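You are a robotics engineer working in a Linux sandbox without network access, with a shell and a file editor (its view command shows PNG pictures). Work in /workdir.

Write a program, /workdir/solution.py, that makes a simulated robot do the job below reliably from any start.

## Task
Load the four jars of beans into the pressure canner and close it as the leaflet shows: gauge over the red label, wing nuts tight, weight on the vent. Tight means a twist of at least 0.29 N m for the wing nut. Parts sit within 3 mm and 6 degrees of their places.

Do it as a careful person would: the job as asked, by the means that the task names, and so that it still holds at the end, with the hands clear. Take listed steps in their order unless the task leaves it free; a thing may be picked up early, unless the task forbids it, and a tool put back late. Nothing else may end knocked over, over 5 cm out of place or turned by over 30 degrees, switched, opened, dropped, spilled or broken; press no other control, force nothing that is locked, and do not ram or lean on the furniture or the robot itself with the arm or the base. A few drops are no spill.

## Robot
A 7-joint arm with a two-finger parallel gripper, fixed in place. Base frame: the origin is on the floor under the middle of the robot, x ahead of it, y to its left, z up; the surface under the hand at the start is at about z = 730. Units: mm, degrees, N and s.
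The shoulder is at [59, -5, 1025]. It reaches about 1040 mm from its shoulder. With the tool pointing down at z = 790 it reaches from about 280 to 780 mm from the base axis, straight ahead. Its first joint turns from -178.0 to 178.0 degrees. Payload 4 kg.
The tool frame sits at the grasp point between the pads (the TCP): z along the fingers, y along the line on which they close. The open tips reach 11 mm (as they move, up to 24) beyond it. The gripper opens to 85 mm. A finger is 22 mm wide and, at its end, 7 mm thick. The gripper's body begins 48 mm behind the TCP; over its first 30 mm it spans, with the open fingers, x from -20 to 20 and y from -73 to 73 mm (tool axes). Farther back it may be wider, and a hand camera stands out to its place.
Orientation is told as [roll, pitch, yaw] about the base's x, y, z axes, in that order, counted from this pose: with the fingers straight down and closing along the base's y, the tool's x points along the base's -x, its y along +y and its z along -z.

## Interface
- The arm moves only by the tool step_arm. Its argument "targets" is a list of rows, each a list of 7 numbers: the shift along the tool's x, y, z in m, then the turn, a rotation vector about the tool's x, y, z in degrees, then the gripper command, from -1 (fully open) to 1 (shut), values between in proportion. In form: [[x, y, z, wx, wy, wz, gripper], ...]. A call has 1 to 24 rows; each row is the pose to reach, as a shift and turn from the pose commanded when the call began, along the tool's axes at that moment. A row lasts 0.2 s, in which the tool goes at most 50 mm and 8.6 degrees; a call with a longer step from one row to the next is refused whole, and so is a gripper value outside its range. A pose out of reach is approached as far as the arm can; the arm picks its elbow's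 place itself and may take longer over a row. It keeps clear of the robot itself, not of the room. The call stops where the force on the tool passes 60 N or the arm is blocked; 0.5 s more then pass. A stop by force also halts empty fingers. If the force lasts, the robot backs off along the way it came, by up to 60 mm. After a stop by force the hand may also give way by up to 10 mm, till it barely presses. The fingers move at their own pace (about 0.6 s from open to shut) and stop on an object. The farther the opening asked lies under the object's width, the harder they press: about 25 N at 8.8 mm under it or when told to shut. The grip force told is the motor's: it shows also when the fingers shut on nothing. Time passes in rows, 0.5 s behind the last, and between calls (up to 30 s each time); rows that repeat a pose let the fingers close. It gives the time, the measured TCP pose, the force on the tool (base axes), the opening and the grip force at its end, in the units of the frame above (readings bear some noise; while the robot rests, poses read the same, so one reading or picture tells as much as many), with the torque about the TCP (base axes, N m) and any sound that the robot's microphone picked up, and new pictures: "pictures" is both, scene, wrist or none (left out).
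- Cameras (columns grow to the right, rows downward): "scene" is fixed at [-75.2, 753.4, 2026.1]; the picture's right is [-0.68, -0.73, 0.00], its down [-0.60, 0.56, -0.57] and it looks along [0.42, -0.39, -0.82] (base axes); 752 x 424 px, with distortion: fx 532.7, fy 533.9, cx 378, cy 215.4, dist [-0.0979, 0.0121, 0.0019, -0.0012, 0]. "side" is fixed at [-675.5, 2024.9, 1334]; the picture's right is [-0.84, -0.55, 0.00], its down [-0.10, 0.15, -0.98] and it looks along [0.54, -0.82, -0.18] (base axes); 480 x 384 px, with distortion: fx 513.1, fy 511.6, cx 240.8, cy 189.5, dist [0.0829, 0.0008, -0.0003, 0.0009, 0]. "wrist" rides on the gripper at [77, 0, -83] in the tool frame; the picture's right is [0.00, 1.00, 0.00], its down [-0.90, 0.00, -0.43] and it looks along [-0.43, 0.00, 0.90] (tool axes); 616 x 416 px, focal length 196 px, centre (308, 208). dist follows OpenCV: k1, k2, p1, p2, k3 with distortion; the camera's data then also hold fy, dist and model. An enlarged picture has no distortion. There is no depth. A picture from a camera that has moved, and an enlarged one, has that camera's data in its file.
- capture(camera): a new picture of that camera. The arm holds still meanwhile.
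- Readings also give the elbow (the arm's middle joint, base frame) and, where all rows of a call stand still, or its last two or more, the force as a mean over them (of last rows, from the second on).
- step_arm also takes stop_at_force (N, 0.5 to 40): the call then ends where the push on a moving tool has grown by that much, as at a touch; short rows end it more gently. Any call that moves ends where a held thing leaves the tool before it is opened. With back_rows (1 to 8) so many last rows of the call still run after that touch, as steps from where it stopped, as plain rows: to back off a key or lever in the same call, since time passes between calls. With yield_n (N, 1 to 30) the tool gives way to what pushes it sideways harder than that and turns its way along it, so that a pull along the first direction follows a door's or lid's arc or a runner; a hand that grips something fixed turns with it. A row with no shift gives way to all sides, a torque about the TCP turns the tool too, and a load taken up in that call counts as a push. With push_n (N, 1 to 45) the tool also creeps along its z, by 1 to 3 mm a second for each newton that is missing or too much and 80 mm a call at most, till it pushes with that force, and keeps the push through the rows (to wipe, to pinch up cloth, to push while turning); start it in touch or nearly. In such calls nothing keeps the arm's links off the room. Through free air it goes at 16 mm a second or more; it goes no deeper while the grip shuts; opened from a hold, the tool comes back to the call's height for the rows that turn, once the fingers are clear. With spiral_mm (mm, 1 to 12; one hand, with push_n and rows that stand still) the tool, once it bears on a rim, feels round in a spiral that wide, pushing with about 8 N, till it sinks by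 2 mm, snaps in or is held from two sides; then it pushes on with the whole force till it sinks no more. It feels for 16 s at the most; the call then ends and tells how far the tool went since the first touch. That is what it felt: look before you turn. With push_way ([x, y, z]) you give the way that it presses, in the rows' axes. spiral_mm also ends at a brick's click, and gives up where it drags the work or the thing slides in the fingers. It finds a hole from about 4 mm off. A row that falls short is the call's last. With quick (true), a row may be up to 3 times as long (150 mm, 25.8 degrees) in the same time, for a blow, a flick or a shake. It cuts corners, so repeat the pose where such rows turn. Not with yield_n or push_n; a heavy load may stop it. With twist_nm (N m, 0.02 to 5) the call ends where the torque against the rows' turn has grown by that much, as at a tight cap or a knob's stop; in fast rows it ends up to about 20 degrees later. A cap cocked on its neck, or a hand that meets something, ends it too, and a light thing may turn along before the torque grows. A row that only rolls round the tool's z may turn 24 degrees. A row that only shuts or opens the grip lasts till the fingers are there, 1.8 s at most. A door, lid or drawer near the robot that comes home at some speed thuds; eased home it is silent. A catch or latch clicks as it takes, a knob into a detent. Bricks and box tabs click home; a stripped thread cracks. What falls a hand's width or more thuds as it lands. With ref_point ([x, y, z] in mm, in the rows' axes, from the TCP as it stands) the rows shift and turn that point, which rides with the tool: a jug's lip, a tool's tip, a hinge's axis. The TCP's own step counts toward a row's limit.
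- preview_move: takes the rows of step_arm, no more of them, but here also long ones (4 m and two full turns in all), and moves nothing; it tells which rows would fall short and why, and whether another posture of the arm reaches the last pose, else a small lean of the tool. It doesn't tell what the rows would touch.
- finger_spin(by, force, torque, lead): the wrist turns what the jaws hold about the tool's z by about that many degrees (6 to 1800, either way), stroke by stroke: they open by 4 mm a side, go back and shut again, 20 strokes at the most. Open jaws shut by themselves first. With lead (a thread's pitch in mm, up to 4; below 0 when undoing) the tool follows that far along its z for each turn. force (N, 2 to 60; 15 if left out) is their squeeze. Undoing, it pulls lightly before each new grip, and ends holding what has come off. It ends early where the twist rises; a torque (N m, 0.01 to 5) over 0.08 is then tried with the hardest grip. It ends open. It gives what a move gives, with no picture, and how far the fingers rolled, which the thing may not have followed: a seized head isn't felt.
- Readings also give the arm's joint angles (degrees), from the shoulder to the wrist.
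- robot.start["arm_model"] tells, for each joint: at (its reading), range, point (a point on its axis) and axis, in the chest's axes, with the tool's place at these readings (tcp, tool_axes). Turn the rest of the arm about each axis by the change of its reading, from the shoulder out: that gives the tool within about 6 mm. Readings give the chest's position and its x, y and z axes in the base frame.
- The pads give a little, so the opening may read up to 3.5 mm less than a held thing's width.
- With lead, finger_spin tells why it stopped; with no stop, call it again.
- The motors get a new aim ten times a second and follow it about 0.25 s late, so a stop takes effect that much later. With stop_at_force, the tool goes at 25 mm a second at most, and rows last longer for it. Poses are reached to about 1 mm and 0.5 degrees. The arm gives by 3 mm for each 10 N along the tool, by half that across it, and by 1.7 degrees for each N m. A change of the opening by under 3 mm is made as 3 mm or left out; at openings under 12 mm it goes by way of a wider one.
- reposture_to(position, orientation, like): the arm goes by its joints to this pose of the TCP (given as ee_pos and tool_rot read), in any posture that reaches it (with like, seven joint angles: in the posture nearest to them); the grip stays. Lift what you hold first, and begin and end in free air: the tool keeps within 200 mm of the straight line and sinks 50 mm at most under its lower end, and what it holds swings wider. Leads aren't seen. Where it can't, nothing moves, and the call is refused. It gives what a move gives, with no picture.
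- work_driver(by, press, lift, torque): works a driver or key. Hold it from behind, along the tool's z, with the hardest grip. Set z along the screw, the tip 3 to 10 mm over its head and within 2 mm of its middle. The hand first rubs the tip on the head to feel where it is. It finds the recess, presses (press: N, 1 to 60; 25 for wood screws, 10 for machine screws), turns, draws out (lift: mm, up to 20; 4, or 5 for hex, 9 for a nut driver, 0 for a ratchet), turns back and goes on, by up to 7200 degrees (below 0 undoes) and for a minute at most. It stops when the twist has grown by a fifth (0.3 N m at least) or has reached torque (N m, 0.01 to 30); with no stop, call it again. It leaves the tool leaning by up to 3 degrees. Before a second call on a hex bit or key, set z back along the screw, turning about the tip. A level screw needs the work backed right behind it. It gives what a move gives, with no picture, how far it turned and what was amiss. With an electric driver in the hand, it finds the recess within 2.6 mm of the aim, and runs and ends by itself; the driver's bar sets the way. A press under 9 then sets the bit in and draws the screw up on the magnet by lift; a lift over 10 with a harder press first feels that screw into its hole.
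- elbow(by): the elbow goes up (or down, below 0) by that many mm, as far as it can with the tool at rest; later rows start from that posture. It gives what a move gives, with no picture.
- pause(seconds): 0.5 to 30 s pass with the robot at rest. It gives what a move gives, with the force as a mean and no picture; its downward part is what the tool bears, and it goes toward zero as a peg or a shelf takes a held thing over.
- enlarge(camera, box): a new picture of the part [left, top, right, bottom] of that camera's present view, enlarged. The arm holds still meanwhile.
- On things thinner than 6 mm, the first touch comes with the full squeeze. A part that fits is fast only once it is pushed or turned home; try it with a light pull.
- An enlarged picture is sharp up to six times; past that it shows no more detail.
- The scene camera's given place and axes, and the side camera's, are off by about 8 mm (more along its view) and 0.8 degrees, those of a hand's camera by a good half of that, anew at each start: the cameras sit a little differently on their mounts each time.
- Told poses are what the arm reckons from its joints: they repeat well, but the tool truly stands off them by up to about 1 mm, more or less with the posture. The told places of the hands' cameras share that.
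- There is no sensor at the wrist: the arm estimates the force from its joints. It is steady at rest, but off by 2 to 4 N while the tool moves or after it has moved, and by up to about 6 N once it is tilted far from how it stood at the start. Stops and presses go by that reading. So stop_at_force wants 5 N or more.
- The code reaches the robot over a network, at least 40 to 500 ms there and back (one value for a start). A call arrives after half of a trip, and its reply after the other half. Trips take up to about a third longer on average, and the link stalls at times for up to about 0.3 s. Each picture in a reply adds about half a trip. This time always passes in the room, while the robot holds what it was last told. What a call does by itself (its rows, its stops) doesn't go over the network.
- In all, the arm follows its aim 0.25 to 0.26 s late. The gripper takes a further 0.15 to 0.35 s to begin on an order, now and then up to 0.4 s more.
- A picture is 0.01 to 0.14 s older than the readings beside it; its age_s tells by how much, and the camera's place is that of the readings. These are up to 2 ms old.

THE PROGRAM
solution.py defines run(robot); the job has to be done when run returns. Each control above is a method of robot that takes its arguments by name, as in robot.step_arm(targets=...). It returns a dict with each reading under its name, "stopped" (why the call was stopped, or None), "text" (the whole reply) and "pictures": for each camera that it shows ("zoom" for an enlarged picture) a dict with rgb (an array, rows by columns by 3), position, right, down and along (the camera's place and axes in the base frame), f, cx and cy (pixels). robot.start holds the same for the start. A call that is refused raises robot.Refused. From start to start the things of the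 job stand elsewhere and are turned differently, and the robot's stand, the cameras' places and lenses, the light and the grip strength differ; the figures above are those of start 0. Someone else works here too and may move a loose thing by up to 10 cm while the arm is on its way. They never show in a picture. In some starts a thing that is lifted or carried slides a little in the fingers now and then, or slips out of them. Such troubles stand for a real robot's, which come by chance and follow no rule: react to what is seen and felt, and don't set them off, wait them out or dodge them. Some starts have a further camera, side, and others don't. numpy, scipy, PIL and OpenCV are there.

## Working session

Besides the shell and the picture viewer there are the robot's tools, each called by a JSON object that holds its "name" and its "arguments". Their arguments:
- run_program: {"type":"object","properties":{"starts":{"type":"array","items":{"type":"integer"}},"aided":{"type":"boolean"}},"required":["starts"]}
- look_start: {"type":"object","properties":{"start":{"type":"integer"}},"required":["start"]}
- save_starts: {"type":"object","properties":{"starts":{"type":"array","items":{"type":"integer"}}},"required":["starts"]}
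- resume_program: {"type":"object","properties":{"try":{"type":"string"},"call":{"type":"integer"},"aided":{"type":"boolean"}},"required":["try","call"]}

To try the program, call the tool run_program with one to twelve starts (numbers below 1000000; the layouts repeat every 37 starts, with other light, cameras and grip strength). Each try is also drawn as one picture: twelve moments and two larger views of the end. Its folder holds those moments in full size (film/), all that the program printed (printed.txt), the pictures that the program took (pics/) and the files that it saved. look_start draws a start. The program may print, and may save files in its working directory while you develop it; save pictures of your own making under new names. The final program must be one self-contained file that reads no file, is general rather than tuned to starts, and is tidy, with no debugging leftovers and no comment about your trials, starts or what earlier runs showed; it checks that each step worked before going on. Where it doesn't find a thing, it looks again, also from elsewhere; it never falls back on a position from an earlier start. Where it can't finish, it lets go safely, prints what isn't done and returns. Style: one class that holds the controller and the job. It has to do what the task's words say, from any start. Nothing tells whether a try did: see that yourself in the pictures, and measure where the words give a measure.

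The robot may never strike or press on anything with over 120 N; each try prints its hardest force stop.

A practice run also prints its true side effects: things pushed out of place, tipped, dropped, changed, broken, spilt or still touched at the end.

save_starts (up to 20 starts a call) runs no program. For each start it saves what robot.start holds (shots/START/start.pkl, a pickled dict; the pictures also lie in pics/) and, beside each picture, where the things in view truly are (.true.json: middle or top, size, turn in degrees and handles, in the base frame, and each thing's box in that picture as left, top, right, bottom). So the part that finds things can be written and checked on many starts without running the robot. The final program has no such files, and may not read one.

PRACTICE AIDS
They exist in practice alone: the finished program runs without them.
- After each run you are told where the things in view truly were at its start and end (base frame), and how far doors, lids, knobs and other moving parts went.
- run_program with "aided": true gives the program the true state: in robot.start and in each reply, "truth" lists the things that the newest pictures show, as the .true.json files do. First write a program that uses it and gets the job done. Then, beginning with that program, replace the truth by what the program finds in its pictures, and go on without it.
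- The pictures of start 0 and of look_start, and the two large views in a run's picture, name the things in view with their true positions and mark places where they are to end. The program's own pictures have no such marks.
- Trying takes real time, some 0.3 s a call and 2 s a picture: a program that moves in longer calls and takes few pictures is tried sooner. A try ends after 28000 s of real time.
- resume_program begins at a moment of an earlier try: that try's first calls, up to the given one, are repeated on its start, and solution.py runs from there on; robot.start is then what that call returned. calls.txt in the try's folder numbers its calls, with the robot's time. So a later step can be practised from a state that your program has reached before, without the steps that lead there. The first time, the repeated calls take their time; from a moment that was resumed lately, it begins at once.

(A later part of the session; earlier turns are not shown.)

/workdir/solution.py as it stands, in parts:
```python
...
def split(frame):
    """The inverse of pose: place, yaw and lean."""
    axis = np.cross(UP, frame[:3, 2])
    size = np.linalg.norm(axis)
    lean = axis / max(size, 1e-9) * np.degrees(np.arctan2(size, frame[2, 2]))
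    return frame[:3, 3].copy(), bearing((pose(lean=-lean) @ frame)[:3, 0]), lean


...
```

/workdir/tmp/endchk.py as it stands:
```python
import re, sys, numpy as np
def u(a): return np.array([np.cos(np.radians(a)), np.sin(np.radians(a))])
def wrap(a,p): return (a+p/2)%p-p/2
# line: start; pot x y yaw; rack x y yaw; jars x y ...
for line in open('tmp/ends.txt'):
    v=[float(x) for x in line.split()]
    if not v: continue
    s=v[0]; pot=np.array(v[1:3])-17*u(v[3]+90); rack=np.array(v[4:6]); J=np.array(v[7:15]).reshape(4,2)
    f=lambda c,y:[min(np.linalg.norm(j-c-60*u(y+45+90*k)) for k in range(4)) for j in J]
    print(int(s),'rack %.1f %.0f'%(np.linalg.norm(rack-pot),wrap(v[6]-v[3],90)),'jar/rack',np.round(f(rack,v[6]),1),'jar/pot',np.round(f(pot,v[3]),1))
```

View /workdir/tmp/ends.png

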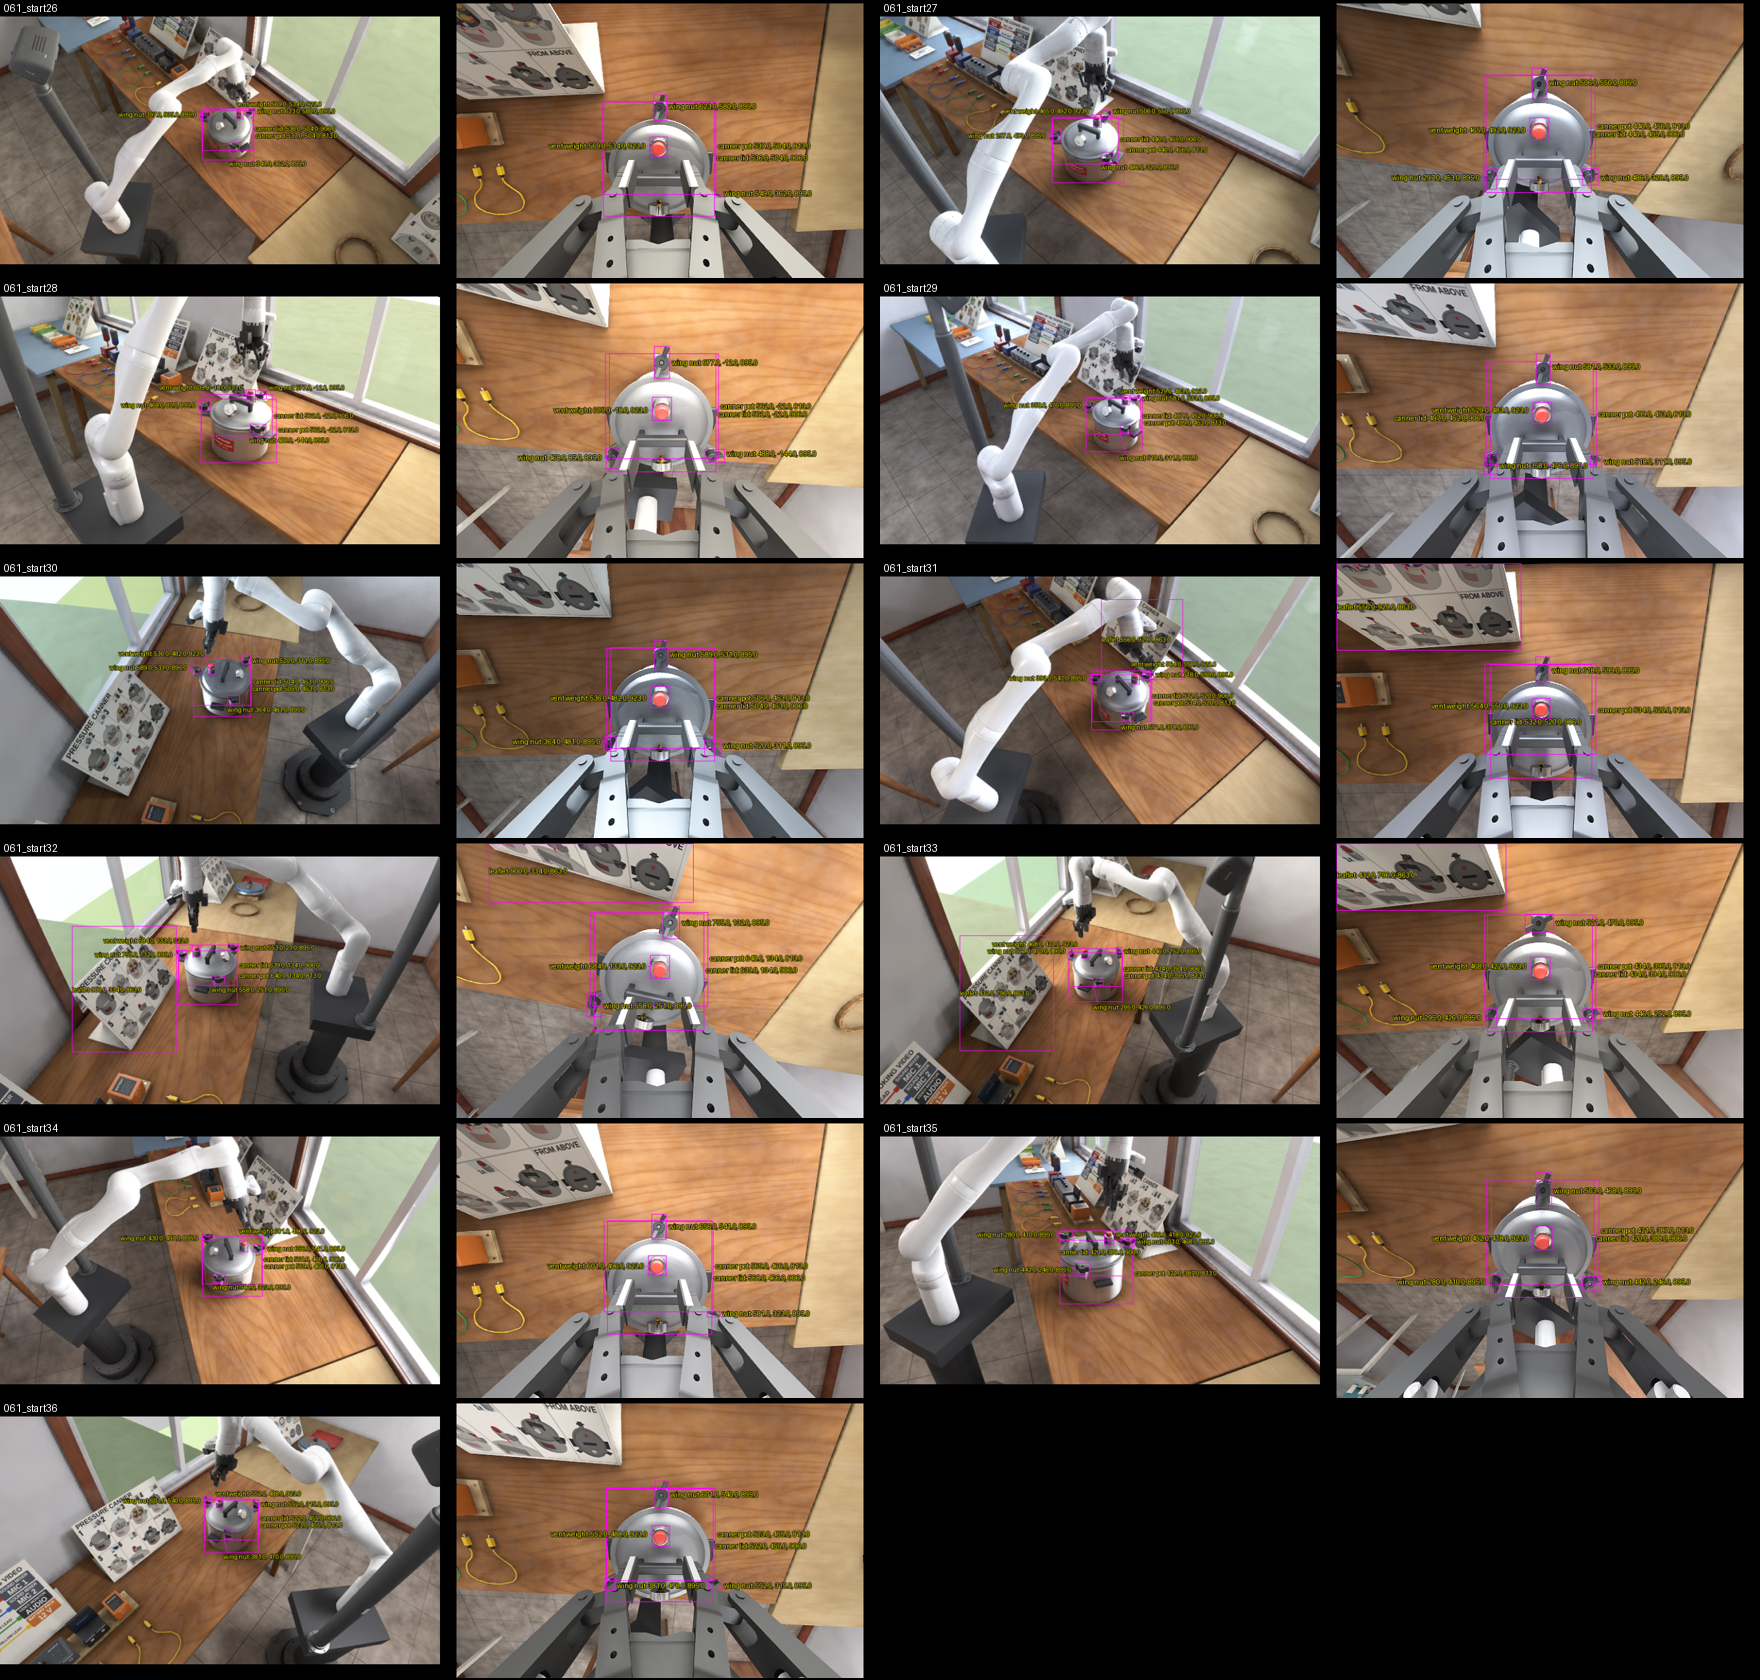

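```bash
cd /workdir; cat > tmp/ends.txt <<'E'
26 537 504 -49 523 492 -49 526 552 582 488 463 496 519 432
27 440 456 -35 430 442 145 488 452 370 431 440 382 419 500
28 562 -22 -85 545 -24 -175 590 -62 506 -69 584 23 499 15
29 499 453 -46 486 441 -45 545 440 486 500 485 381 425 441
30 505 453 -48 491 441 133 489 381 551 439 431 443 493 501
31 534 520 -47 520 509 -46 461 511 580 506 518 448 522 568
32 640 134 -91 623 134 -91 579 92 665 176 663 91 580 178
33 434 395 -49 420 383 -49 480 379 360 387 416 323 425 443
34 569 466 -49 556 453 -49 616 449 497 457 560 513 552 394
35 421 387 -45 409 375 -136 410 435 469 375 408 315 348 375
36 523 455 -42 512 442 -43 451 439 571 444 513 382 509 502
E
python3 tmp/endchk.py; sed -n 1520,1669p solution.py
```

```text
26 rack 1.4 0 jar/rack [1.2 0.9 0.2 0.2] jar/pot [2.5 2.1 1.7 1.4]
27 rack 0.3 0 jar/rack [1.2 1.1 1.  1.2] jar/pot [1.4 1.3 1.2 1.4]
28 rack 0.5 0 jar/rack [1.1 1.1 1.1 0.4] jar/pot [1.  0.7 0.6 0.1]
29 rack 0.8 1 jar/rack [1.4 1.  1.  1. ] jar/pot [1.8 2.2 0.8 2.2]
30 rack 1.5 1 jar/rack [0.1 0.1 0.1 0.1] jar/pot [0.7 1.4 2.3 2.6]
31 rack 1.7 1 jar/rack [1.4 2.  1.4 1.4] jar/pot [0.8 1.6 1.5 1.7]
32 rack 0.3 0 jar/rack [0.9 1.2 1.7 1.6] jar/pot [1.  1.2 1.7 1.4]
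33 rack 1.4 0 jar/rack [0.2 0.2 0.2 0.8] jar/pot [1.2 1.7 1.4 0.8]
34 rack 1.9 0 jar/rack [0.2 0.9 0.2 0.9] jar/pot [1.7 2.1 1.7 1. ]
35 rack 0.0 -1 jar/rack [0.  1.  0.  1.5] jar/pot [1. 0. 1. 1.]
36 rack 0.5 -1 jar/rack [1.4 1.  1.1 0.9] jar/pot [0.7 1.6 1.8 0.6]
        self.fetch(kind, seat)
        return self.place(seat)

    # ------------------------------------------------------------ wing nuts

    def twist_felt(self):
        """The torque with which the work resists a tightening turn of the hand."""
        return float(np.array(self.reading["ft_torque"]) @ self.hand[:3, 2])

    def roll(self, angle, stride=7.5, **guard):
        """Turn the hand about its own axis; below zero tightens."""
        count = int(np.ceil(abs(angle) / stride))
        return self.follow([self.hand @ pose(yaw=angle * (index + 1) / count) for index in range(count)], **guard)

    def fork(self, nut, side, lifted=False):
        """The hand pose astride a nut, or lifted off it, facing side degrees from straight outward.

        The more the hand has to lean, the deeper it goes, so that its higher finger still meets a wing.
        """
        length, azimuth = finger_tip(FORK_OPENING), self.azimuth(nut.frame)
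        middle = apply(nut.frame, 11.5 * UP)
        lean = split(self.within_reach(pose(middle + (length + 28) * UP, azimuth), middle + 24 * UP))[2]
        slant = np.radians(np.linalg.norm(lean))
        tips = max(nut.frame[2, 3] + 9.5 - 18 * np.sin(slant),
                   self.canner().frame[2, 3] + BOSS_TOP + max(4, 24 * np.sin(slant) - 4))
        back = length + (tips - middle[2]) / np.cos(slant) + lifted * (24 + 20 * slant)
        return pose(middle, azimuth + side, lean) @ pose(back * UP)

    def wing_side(self, nut, near=50.):
        """The side that the fork has to face to pass a nut's wings."""
        return wrap(split(nut.frame)[1] - self.azimuth(nut.frame) - near, 180) + near

    def watch_nut(self, nut):
        """Measure how a nut stands on its stud; tell whether it was where it was thought to be."""
        view = self.close_up("nut", nut.frame)
        frame = self.fit("nut", [view], self.best_turn("nut", view, nut.frame), (.6, .6, .3, 0, 0, 15), spread=3.)
        if self.support("nut", view, frame) > SURE:
            nut.frame = frame
            return True
        frame = self.confirm("nut", nut.frame, 50)
        if frame is None:
            self.find_canner()
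        else:
            self.shift_canner(pose(frame[:3, 3] - nut.frame[:3, 3]) @ self.canner().frame)
            nut.frame = frame
        return False

    def stroke(self, nut, side, idle):
        """Turn the fork from this side to the end of its stroke; tell whether the nut came tight on the way."""
        stride = 3.5 if nut.frame[2, 3] < self.canner().frame[2, 3] + BOSS_TOP + PITCH else 7.5
        while True:
            left = FORK_END + 120 - side - wrap(split(self.hand)[1] - self.azimuth(nut.frame) - side + 120)
            if left > -1 or self.roll(left, stride, twist_nm=.45):
                return False
            felt = []
            while len(felt) < 6 or max(felt[-2:]) > .25 and len(felt) < 20:
                self.roll(-2.5)
                felt.append(self.twist_felt() - idle)
                if felt[-1] > .7 or sum(twist > .55 for twist in felt) > 1:
                    return True

    def tighten(self, nut):
        """Run a wing nut down and tighten it, with the half open fingers astride its wings as a fork."""
        self.keep_posture()
        self.set_opening(FORK_OPENING)
        idle, approach = [], self.travel
        for _ in range(24):
            side = self.wing_side(nut)
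            approach(self.fork(nut, side, lifted=True))
            approach = self.go
            idle.append(self.twist_felt())
            if not self.watch_nut(nut):
                approach = self.travel
                continue
            side = self.wing_side(nut, side)
            self.go(self.fork(nut, side, lifted=True))
            self.descend(self.fork(nut, side), stride=4.)
            if not alike(self.hand, self.fork(nut, side), 4, 5):
                self.go(self.fork(nut, side, lifted=True), 8)
                continue
            idle.append(self.twist_felt())
            tight = self.stroke(nut, side, np.median(idle))
            end = wrap(split(self.hand)[1] - self.azimuth(nut.frame) - side + 120) + side - 120
            seat = self.canner().frame[2, 3] + BOSS_TOP
            height = max(seat, nut.frame[2, 3] - max(0, side - end - FORK_LAG) / 360 * PITCH)
            nut.frame = pose([*nut.frame[:2, 3], height], self.azimuth(nut.frame) + min(side, end + FORK_LAG))
            if tight:
                self.go(self.fork(nut, end + 20), 8)
            self.go(self.fork(nut, end + 20, lifted=True), 8)
            if tight and height < seat + 4:
                return
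        raise RuntimeError("a wing nut did not come tight")

    # -------------------------------------------------------------- the job

    def persist(self, action, *arguments):
        """Carry out an action; after a mishap, free the hand and begin it anew."""
        for mishaps in itertools.count(1):
            try:
                return action(*arguments)
            except (RuntimeError, self.robot.Refused) as mishap:
                self.free_hand()
                if mishaps == 6 or self.held:
                    raise mishap

    def find_things(self):
        self.persist(self.find_pot)
        self.persist(self.survey, PARTS)
        ground = [apply(thing.frame, circle(MODELS[thing.kind].extent, 0, 12))[:, :2] for thing in self.things]
        self.border = cv2.convexHull(np.float32(np.vstack(ground)))

    def load_rack(self):
        self.persist(self.bring, "rack", pose(6 * UP, 45.))

    def load_jars(self):
        """Stand the jars in the rack's rings, the farthest first."""
        place, yaw, _ = split(np.linalg.inv(self.canner().frame) @ self.seated("rack")[0].frame)
        rack = pose([*place[:2] / 2, 14], 45 + wrap(yaw - 45, 90) / 2)
        rings = [rack @ pose(60 * toward(at), at) for at in (0., 90., 180., 270.)]
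        for ring_seat in sorted(rings, key=lambda seat: -self.radius(self.canner().frame @ seat)):
            self.persist(self.bring, "jar", ring_seat)

    def put_lid_on(self):
        self.persist(self.bring, "lid", pose(138 * UP))

    def fasten_nuts(self):
        for at in STUDS:
            nut = self.persist(self.bring, "nut", pose(STUD_CIRCLE * toward(at) + 23 * UP))
            self.persist(self.tighten, nut)

    def put_weight_on(self):
        self.persist(self.bring, "weight", pose([VENT, 0, 35]))

    def work(self):
        """Do the steps in the leaflet's order and leave the hand clear; tell what is not done."""
        steps = [("finding the parts", self.find_things), ("rack in the pot", self.load_rack),
                 ("jars in the rack", self.load_jars), ("lid on, gauge over the label", self.put_lid_on),
                 ("wing nuts tight", self.fasten_nuts), ("weight on the vent", self.put_weight_on)]
        try:
            while steps:
                steps[0][1]()
                del steps[0]
        except Exception as trouble:
            print("Not done: " + "; ".join(name for name, _ in steps) + ". Cause: " + str(trouble))
        with contextlib.suppress(RuntimeError, self.robot.Refused):
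            self.free_hand()


def run(robot):
    Canner(robot).work()
```

```bash
cd /workdir; for d in runs/061_start*; do echo "$d $(awk '{print $4}' $d/calls.txt | sort | uniq -c | tr -s ' \n' ' ') pics $(ls $d/pics/*.png | wc -l)"; done; ls runs/061_start28/pics | head -20; sed -n '/def carry/,/def bring/p' solution.py | head -260
```

```text
runs/061_start26  17 capture 171 enlarge 1 reposture_to 545 step_arm  pics 191
runs/061_start27  17 capture 173 enlarge 5 reposture_to 536 step_arm  pics 193
runs/061_start28  24 capture 183 enlarge 5 reposture_to 579 step_arm  pics 210
runs/061_start29  17 capture 172 enlarge 2 reposture_to 545 step_arm  pics 192
runs/061_start30  16 capture 168 enlarge 2 reposture_to 534 step_arm  pics 187
runs/061_start31  20 capture 180 enlarge 2 reposture_to 564 step_arm  pics 203
runs/061_start32  23 capture 188 enlarge 4 reposture_to 551 step_arm  pics 214
runs/061_start33  16 capture 163 enlarge 2 reposture_to 521 step_arm  pics 182
runs/061_start34  19 capture 176 enlarge 3 reposture_to 558 step_arm  pics 198
runs/061_start35  19 capture 175 enlarge 4 reposture_to 544 step_arm  pics 197
runs/061_start36  16 capture 167 enlarge 2 reposture_to 541 step_arm  pics 186
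000_scene.json
000_scene.png
000_side.json
000_side.png
000_wrist.json
000_wrist.png
003_wrist.json
003_wrist.png
007_zoom.json
007_zoom.png
010_zoom.json
010_zoom.png
012_zoom.json
012_zoom.png
017_zoom.json
017_zoom.png
020_zoom.json
020_zoom.png
025_zoom.json
025_zoom.png
```

```bash
cd /workdir; sed -n 1215,1522p solution.py; cat runs/061_start28/pics/007_zoom.json
```

```text
            return False
        self.go(self.drawn_back(frame @ grasp, height))
        frame = self.measure(thing.kind, frame) if self.descend(frame @ grasp) else None
        if frame is not None:
            if abs(self.set_opening(0) - width) < 4:
                thing.frame = thing.home = frame
                self.hold(thing)
                return True
            self.set_opening(width + GAPE)
        thing.missed.append(grasp)
        self.go(self.drawn_back(self.hand, height), 15)
        return False

    def hold(self, thing):
        """Note how a thing sits between the fingers that have just shut on it, and how it looks there."""
        view = self.close_up(thing.kind, thing.frame)
        frame = self.settle(thing.kind, view, thing.frame, 3., rise=2. * MODELS[thing.kind].wide)
        if self.support(thing.kind, view, frame) > SURE_LYING:
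            thing.frame = frame
        thing.edges = self.trace(thing.kind, view, thing.frame)
        thing.width, thing.tipped = self.reading["width"], not upright(thing.frame)
        self.held = thing
        self.grasp = thing.first_grasp = np.linalg.inv(thing.frame) @ self.hand

    def lift(self):
        """Lift the held thing a little, and see that it has not slid toward the finger tips."""
        self.go(raised(self.hand, 40), 6)
        self.watch_held()
        if not alike(self.grasp, self.held.first_grasp, 10, 20):
            raise RuntimeError("the " + self.held.kind + " slid in the fingers")

    def let_go(self):
        """Open the fingers and take the hand up from the thing."""
        thing, self.held = self.held, None
        self.set_opening(thing.width + (7 if thing.kind == "jar" else 12))
        self.go(self.drawn_back(self.hand, 60), 12)

    def way_in(self, thing):
        """The best shift over the table that brings a thing nearer to the robot and past the others."""
        shape = MODELS[thing.kind]
        least, best = np.inf, None
        for turn in range(0, 150, 10):
            step = 10 * toward(self.azimuth(thing.frame) + 110 + turn)
            worst = 0
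            for count in range(25):
                frame = pose(count * step) @ thing.frame
                worst = max(worst, count and squeeze(self.room(apply(frame, shape.edges[:, :3]), thing)))
                cost = worst + max(0, self.radius(frame) - shape.farthest + 40) + .5 * count
                if cost < least:
                    least, best = cost, count * step
        return best

    def draw_near(self, kind):
        """Slide a thing that stands too far out for the arm to lift toward the robot; tell whether it tried."""
        far = [thing for thing in self.loose(kind) if self.radius(thing.frame) > MODELS[kind].farthest]
        if not far or np.linalg.norm(self.way_in(far[0])) < 15:
            return False
        if self.grip(*self.plan(kind)):
            self.move(pose(self.way_in(self.held)) @ self.hand, 10, stop_at_force=20)
            self.let_go()
        return True

    def free_sites(self, thing):
        """Level frames well inside the table where the hand has room to lean toward their x, with their costs."""
        known = [other.home[:2, 3] for other in self.things]
        places = {tuple(np.round((first + second) / 60) * 30) for first, second in itertools.product(known, known)}
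        sites = []
        for place, yaw in itertools.product(places, range(0, 360, 20)):
            site = pose([*place, self.table], yaw)
            if apart(site, self.canner().frame) < 150:
                continue
            hands = [site @ pose(30 * UP, flip, (0, 45, 0)) for flip in (0, 180)]
            cost = min(self.strain(hand, 70, 60, thing) for hand in hands) + apart(site, thing.frame) / 100
            cost += max(0, 130 - self.inland(place)) / 2
            sites.append((cost + squeeze(self.room(apply(site, level_grid(45, 15)), thing)), site))
        return sorted(sites, key=lambda pair: pair[0])[:40]

    def plan_turn(self, thing):
        """The grasp for a fallen thing, its width, and the pose at which to put it down.

        That is upright, the hand leaning one way as it takes the thing and the other way as it puts it
        down. Where the arm cannot lean so far, the thing is first laid on its side where it can.
        """
        shape = MODELS[thing.kind]
        heading, tilt = bearing(thing.frame[:3, 2]), np.linalg.norm(split(thing.frame)[2])
        middle = apply(thing.frame, shape.top / 2 * UP)
        bed, bedded = middle[2] - shape.fallen.height, np.linalg.inv(pose(middle, heading)) @ thing.frame
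        sites = self.free_sites(thing)
        standing = [(cost / 4, site @ pose(shape.top / 2 * UP, 180.) @ pose(lean=(0, -tilt, 0)) @ bedded)
                    for cost, site in sites]
        lying = [(cost + 50, site @ pose(shape.fallen.height * UP, lean=(0, 90 - tilt, 0)) @ bedded)
                 for cost, site in sites]
        least, best = np.inf, None
        for hold, pitch in itertools.product(shape.fallen.holds, range(-45, 46, 5)):
            point, slant = apply(thing.frame, hold.along * UP), np.radians(abs(pitch))
            depth = min(14, (point[2] - bed - 1.5 - 11 * np.sin(slant)) / np.cos(slant))
            hand = (pose(point, heading + hold.yaw) @ pose(lean=(0, pitch, 0))
                    @ pose((finger_tip(hold.width) - depth) * UP))
            grasp = np.linalg.inv(thing.frame) @ hand
            if abs(grasp[2, 1]) > .1 and tilt > 100:
                continue
            taking = (self.taking(thing, grasp, hold.width) + (pitch / 15) ** 2 + squeeze(
                clearance(shape.solids, apply(grasp, np.vstack(hand_blocks(hold.width)[6:]))).min() + 6))
            for cost, goal in lying + (standing if grasp[2, 2] > .4 else []):
                cost += taking + (np.linalg.norm(split(goal @ grasp)[2]) / 15) ** 2
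                if cost < least:
                    cost += self.strain(goal @ grasp, hold.width + 12, 60, thing)
                if cost < least:
                    least, best = cost, (grasp, hold.width, goal)
        return best

    def stand_up(self, thing):
        grasp, width, goal = self.plan_turn(thing)
        if self.grip(thing, grasp, width):
            thing.missed.append(grasp)
            self.lift()
            self.travel(raised(goal @ self.grasp, 45))
            self.watch_held()
            self.put_down(goal)
            thing.missed = []

    def fetch(self, kind, seat):
        """Take up a loose thing of this kind, in a grasp that suits the seat."""
        shape = MODELS[kind]
        aimed = not shape.wide
        for attempt in range(14):
            self.keep_posture()
            if self.missing(kind):
                self.search(kind, seat)
            if not self.ready(kind):
                self.stand_up(self.loose(kind)[0])
            elif attempt > 5 or not self.draw_near(kind):
                thing, grasp, width = self.plan(kind, seat)
                if not aimed:
                    self.aim(kind, self.best_seat(seat, kind, grasp, width)[1], grasp)
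                    aimed = True
                if self.grip(thing, grasp, width):
                    self.square_up()
                    self.lift()
                    return
        raise RuntimeError("the " + kind + " could not be taken")

    def square_up(self):
        """Allow for the pads bringing the held thing upright between them."""
        frame = np.linalg.inv(self.grasp)
        middle = apply(frame, MODELS[self.held.kind].grip[0] * UP)
        roll = np.degrees(np.arctan2(frame[1, 2], frame[2, 2]))
        self.grasp = np.linalg.inv(pose(middle, lean=(roll, 0, 0)) @ pose(-middle) @ frame)

    def watch_held(self):
        """Measure anew how the held thing sits in the hand, where it may slide, swing and turn; tell if it could."""
        thing, shape = self.held, MODELS[self.held.kind]
        view = self.close_up(thing.kind, thing.frame)
        before, taken = (view.hand @ np.linalg.inv(grasp) for grasp in (self.grasp, thing.first_grasp))
        pads, play = view.hand @ pose(-shape.grip[1] * UP), 1 if shape.post else 3
        edges = self.visible(thing.kind, view, before, thing.edges)

        def fitted(start):
            frame = self.fit(thing.kind, [view], start, (play, play / 3, play, 1.5, 4, 4 * bool(shape.turns)), pads,
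                             spread=1 + play, edges=edges)
            return self.likeness(view, edges, frame), frame

        unmoved = self.likeness(view, edges, before)
        likeness, after = fitted(before)
        step = 4 if shape.wide else 8
        slips = itertools.product(range(-24, 25, step), range(-8, 9, step) if shape.turns else [0], range(11))
        for swing, turn, drop in sorted(slips, key=np.linalg.norm):
            if max(unmoved, likeness) < .55:
                start = pads @ pose(yaw=turn, lean=(0, swing, 0)) @ np.linalg.inv(pads) @ taken
                other = fitted(raised(start, -play * drop))
                if other[0] > likeness:
                    likeness, after = best_first([other, fitted(other[1])])[0]
        if likeness > max(unmoved + .1, SURE_HELD):
            thing.frame, self.grasp = after, np.linalg.inv(after) @ view.hand
        return max(unmoved, likeness) > SURE_HELD

    def put_down(self, place):
        """Set the held thing down at this pose and let go of it."""
        thing = self.held
        self.travel(raised(place @ self.grasp, 45))
        self.descend(raised(place @ self.grasp, -15), stride=4.)
        thing.frame = place
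        self.let_go()

    def free_hand(self):
        """Put a held thing back where it was taken, also one that has slipped and hangs by a narrower part.

        One that has left the fingers is to be searched for.
        """
        for _ in range(3):
            if self.held and self.set_opening(0) < EMPTY:
                self.forget(self.held)
                self.held = None
            if self.held:
                self.held.width = self.reading["width"]
                with contextlib.suppress(RuntimeError):
                    self.put_down(self.held.home)
        self.rise()

    # -------------------------------------------------------------- placing

    def hover(self, kind, seat):
        """How far over its seat a thing is held while the canner is looked at."""
        return max(MODELS[kind].guide + 23, self.table + 180 - (self.canner().frame @ seat)[2, 3])

    def aim(self, kind, seat, grasp):
        """Bring the hand over a seat, and measure the canner's place from there."""
        for _ in range(3):
            self.travel(raised(self.canner().frame @ seat @ grasp, self.hover(kind, seat)))
            if self.watch_canner():
                return
            self.find_canner()
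        raise RuntimeError("the canner could not be measured")

    def aim_at_post(self, seat):
        """The seat, corrected by a look at its stud or vent while the held thing is drawn back from it."""
        shape = MODELS[self.held.kind]

        def stand_back(height):
            hand = raised(self.canner().frame @ seat @ self.grasp, height)
            return pose(-35 * toward(split(hand)[1])) @ hand

        def post():
            return self.canner().frame @ pose(seat[:3, 3] * [1, 1, 0])

        for _ in range(3):
            self.travel(stand_back(70))
            self.watch_held()
            if shape.post == "stud":
                ear = self.confirm("ear", post())
                if ear is not None:
                    self.shift_canner(pose(ear[:3, 3] - post()[:3, 3]) @ self.canner().frame)
                    break
            elif self.watch_canner():
                break
            self.find_canner()
        else:
            raise RuntimeError("the " + shape.post + " was not to be seen")
        self.go(stand_back(shape.guide + 12), 15)
        view = self.close_up(shape.post, post())
        frame = self.fit("ear", [view], post(), (2, 2, 0, 0, 0, 0), spread=2.) if shape.post == "stud" else post()
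        frame = self.fit(shape.post, [view], frame, (.6, .6, 0, 0, 0, 0), spread=1.)
        return pose(gap(post(), frame)[0]) @ seat

    def seat_held(self, seat):
        """Lower the held thing onto its seat, a pose relative to the canner, and give its pose there."""
        thing, shape = self.held, MODELS[self.held.kind]
        seat = target = self.best_seat(seat, thing.kind, self.grasp, thing.width)[1]
        entry, hover = shape.guide + 8, self.hover(thing.kind, seat)

        def over(height):
            shift = apply(pose(yaw=split(self.hand)[1]), [*offset, height])
            return pose(shift) @ self.canner().frame @ target @ self.grasp

        for attempt, offset in enumerate(SEARCH):
            if attempt % 5 == 0 and shape.post:
                target = self.aim_at_post(seat)
            elif attempt % 5 == 0:
                if shape.wide:
                    self.find_canner()
                    self.travel(over(hover))
                else:
                    self.aim(thing.kind, seat, self.grasp)
                self.watch_held()
                self.go(over(hover), 10)
                self.descend(over(entry))
            self.go(over(entry), 8)
            if not self.watch_held():
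                break
            self.go(over(entry - 4), 2)
            self.descend(over(-3), stride=2.5 if shape.guide < 40 else 8.)
            seen = self.watch_held()
            left = gap(self.canner().frame @ target, thing.frame)[0][2]
            if seen and left < min(3.5, .3 * shape.guide):
                return self.canner().frame @ target
            self.go(raised(self.hand, entry - left), 4)
        raise RuntimeError("the " + thing.kind + " would not go onto its seat")

    def place(self, seat):
        """Seat the held thing, let go of it and see that it stands right; set it right if it is a little off."""
        thing, shape = self.held, MODELS[self.held.kind]
        wanted = self.seat_held(seat)
        yaw = split(thing.frame)[1]
        if shape.seat_turns > 15:
            yaw -= wrap(yaw - split(wanted)[1], shape.seat_turns)
        wanted = pose(wanted[:3, 3], yaw)
        for correction in range(4):
            hand = self.hand
            self.let_go()
            thing.frame = self.measure(thing.kind, wanted, spread=4.)
            if thing.frame is None:
                thing.frame = wanted
                self.forget(thing)
                raise RuntimeError("the " + thing.kind + " was not seen on its seat")
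            if not shape.play or alike(wanted, thing.frame, 1.3, 2.5) or correction == 3 or not self.descend(hand):
                break
            self.set_opening(0)
            self.hold(thing)
            self.go(raised(wanted @ self.grasp, 4), 2)
            self.descend(raised(wanted @ self.grasp, -2), stride=2.5)
        thing.seated = True
        return thing

    def bring(self, kind, seat):
        """Bring a thing of this kind to its seat and leave it there."""
        self.fetch(kind, seat)
        return self.place(seat)

{"position": [395.1, -138.4, 1141.3], "right": [-0.6109, 0.7917, -0.0049], "down": [0.5592, 0.4359, 0.7052], "along": [0.5605, 0.428, -0.709], "f": 364.8, "cx": 307.1, "cy": 273.0, "age_s": 0.046}
```

```bash
cd /workdir; for d in runs/061_start*; do echo "$d $(awk '$4=="capture"{printf "%s ", $1}' $d/calls.txt)"; done; grep -n "self.shoot\|capture(" solution.py; cat > tmp/sheet.py <<'E'
import sys,glob,os,re
from PIL import Image, ImageDraw
run=sys.argv[1]; lo=int(sys.argv[2]) if len(sys.argv)>2 else 0; hi=int(sys.argv[3]) if len(sys.argv)>3 else 9999
W=int(sys.argv[4]) if len(sys.argv)>4 else 110
fs=sorted(glob.glob(f'/workdir/runs/{run}/pics/*.png'),key=lambda f:int(os.path.basename(f).split('_')[0]))
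fs=[f for f in fs if lo<=int(os.path.basename(f).split('_')[0])<=hi]
cols=1870//W; rows=(len(fs)+cols-1)//cols
S=Image.new('RGB',(cols*W,rows*W)); D=ImageDraw.Draw(S)
for i,f in enumerate(fs):
    im=Image.open(f).convert('RGB'); im.thumbnail((W,W)); x,y=(i%cols)*W,(i//cols)*W
    S.paste(im,(x,y)); D.rectangle((x,y,x+22,y+10),fill='black'); D.text((x+1,y),os.path.basename(f).split('_')[0],fill='yellow')
S.save('/workdir/tmp/sheet_%s.png'%run[-2:])
E
for s in 26 27 28 29 30 31 32 33 34 35 36; do python3 tmp/sheet.py 061_start$s; done
```

```text
runs/061_start26 2 33 45 53 62 76 96 126 159 191 223 245 258 281 425 565 707 
runs/061_start27 2 30 43 48 60 75 97 130 161 192 227 241 263 410 416 557 705 
runs/061_start28 2 24 31 39 44 56 69 89 120 151 171 202 236 249 269 410 558 705 720 723 726 729 736 765 
runs/061_start29 2 32 46 51 60 71 99 129 163 194 228 246 260 282 425 568 710 
runs/061_start30 2 32 54 66 86 116 148 181 219 233 255 396 401 541 687 693 
runs/061_start31 2 33 50 54 62 73 93 98 129 161 173 181 215 256 278 291 316 463 602 741 
runs/061_start32 2 31 40 54 60 75 83 96 117 148 180 210 249 262 281 286 291 435 575 716 721 735 740 
runs/061_start33 2 26 38 44 53 65 85 116 148 180 213 227 247 387 528 677 
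runs/061_start34 2 33 46 51 59 70 90 121 155 188 220 242 255 277 416 564 705 717 728 
runs/061_start35 2 26 40 45 54 66 95 128 135 140 173 205 237 255 269 288 428 568 715 
runs/061_start36 2 32 44 53 64 84 115 147 178 210 232 245 268 413 556 700 
574:            picture = self.robot.capture(camera="wrist")["pictures"]["wrist"]
```

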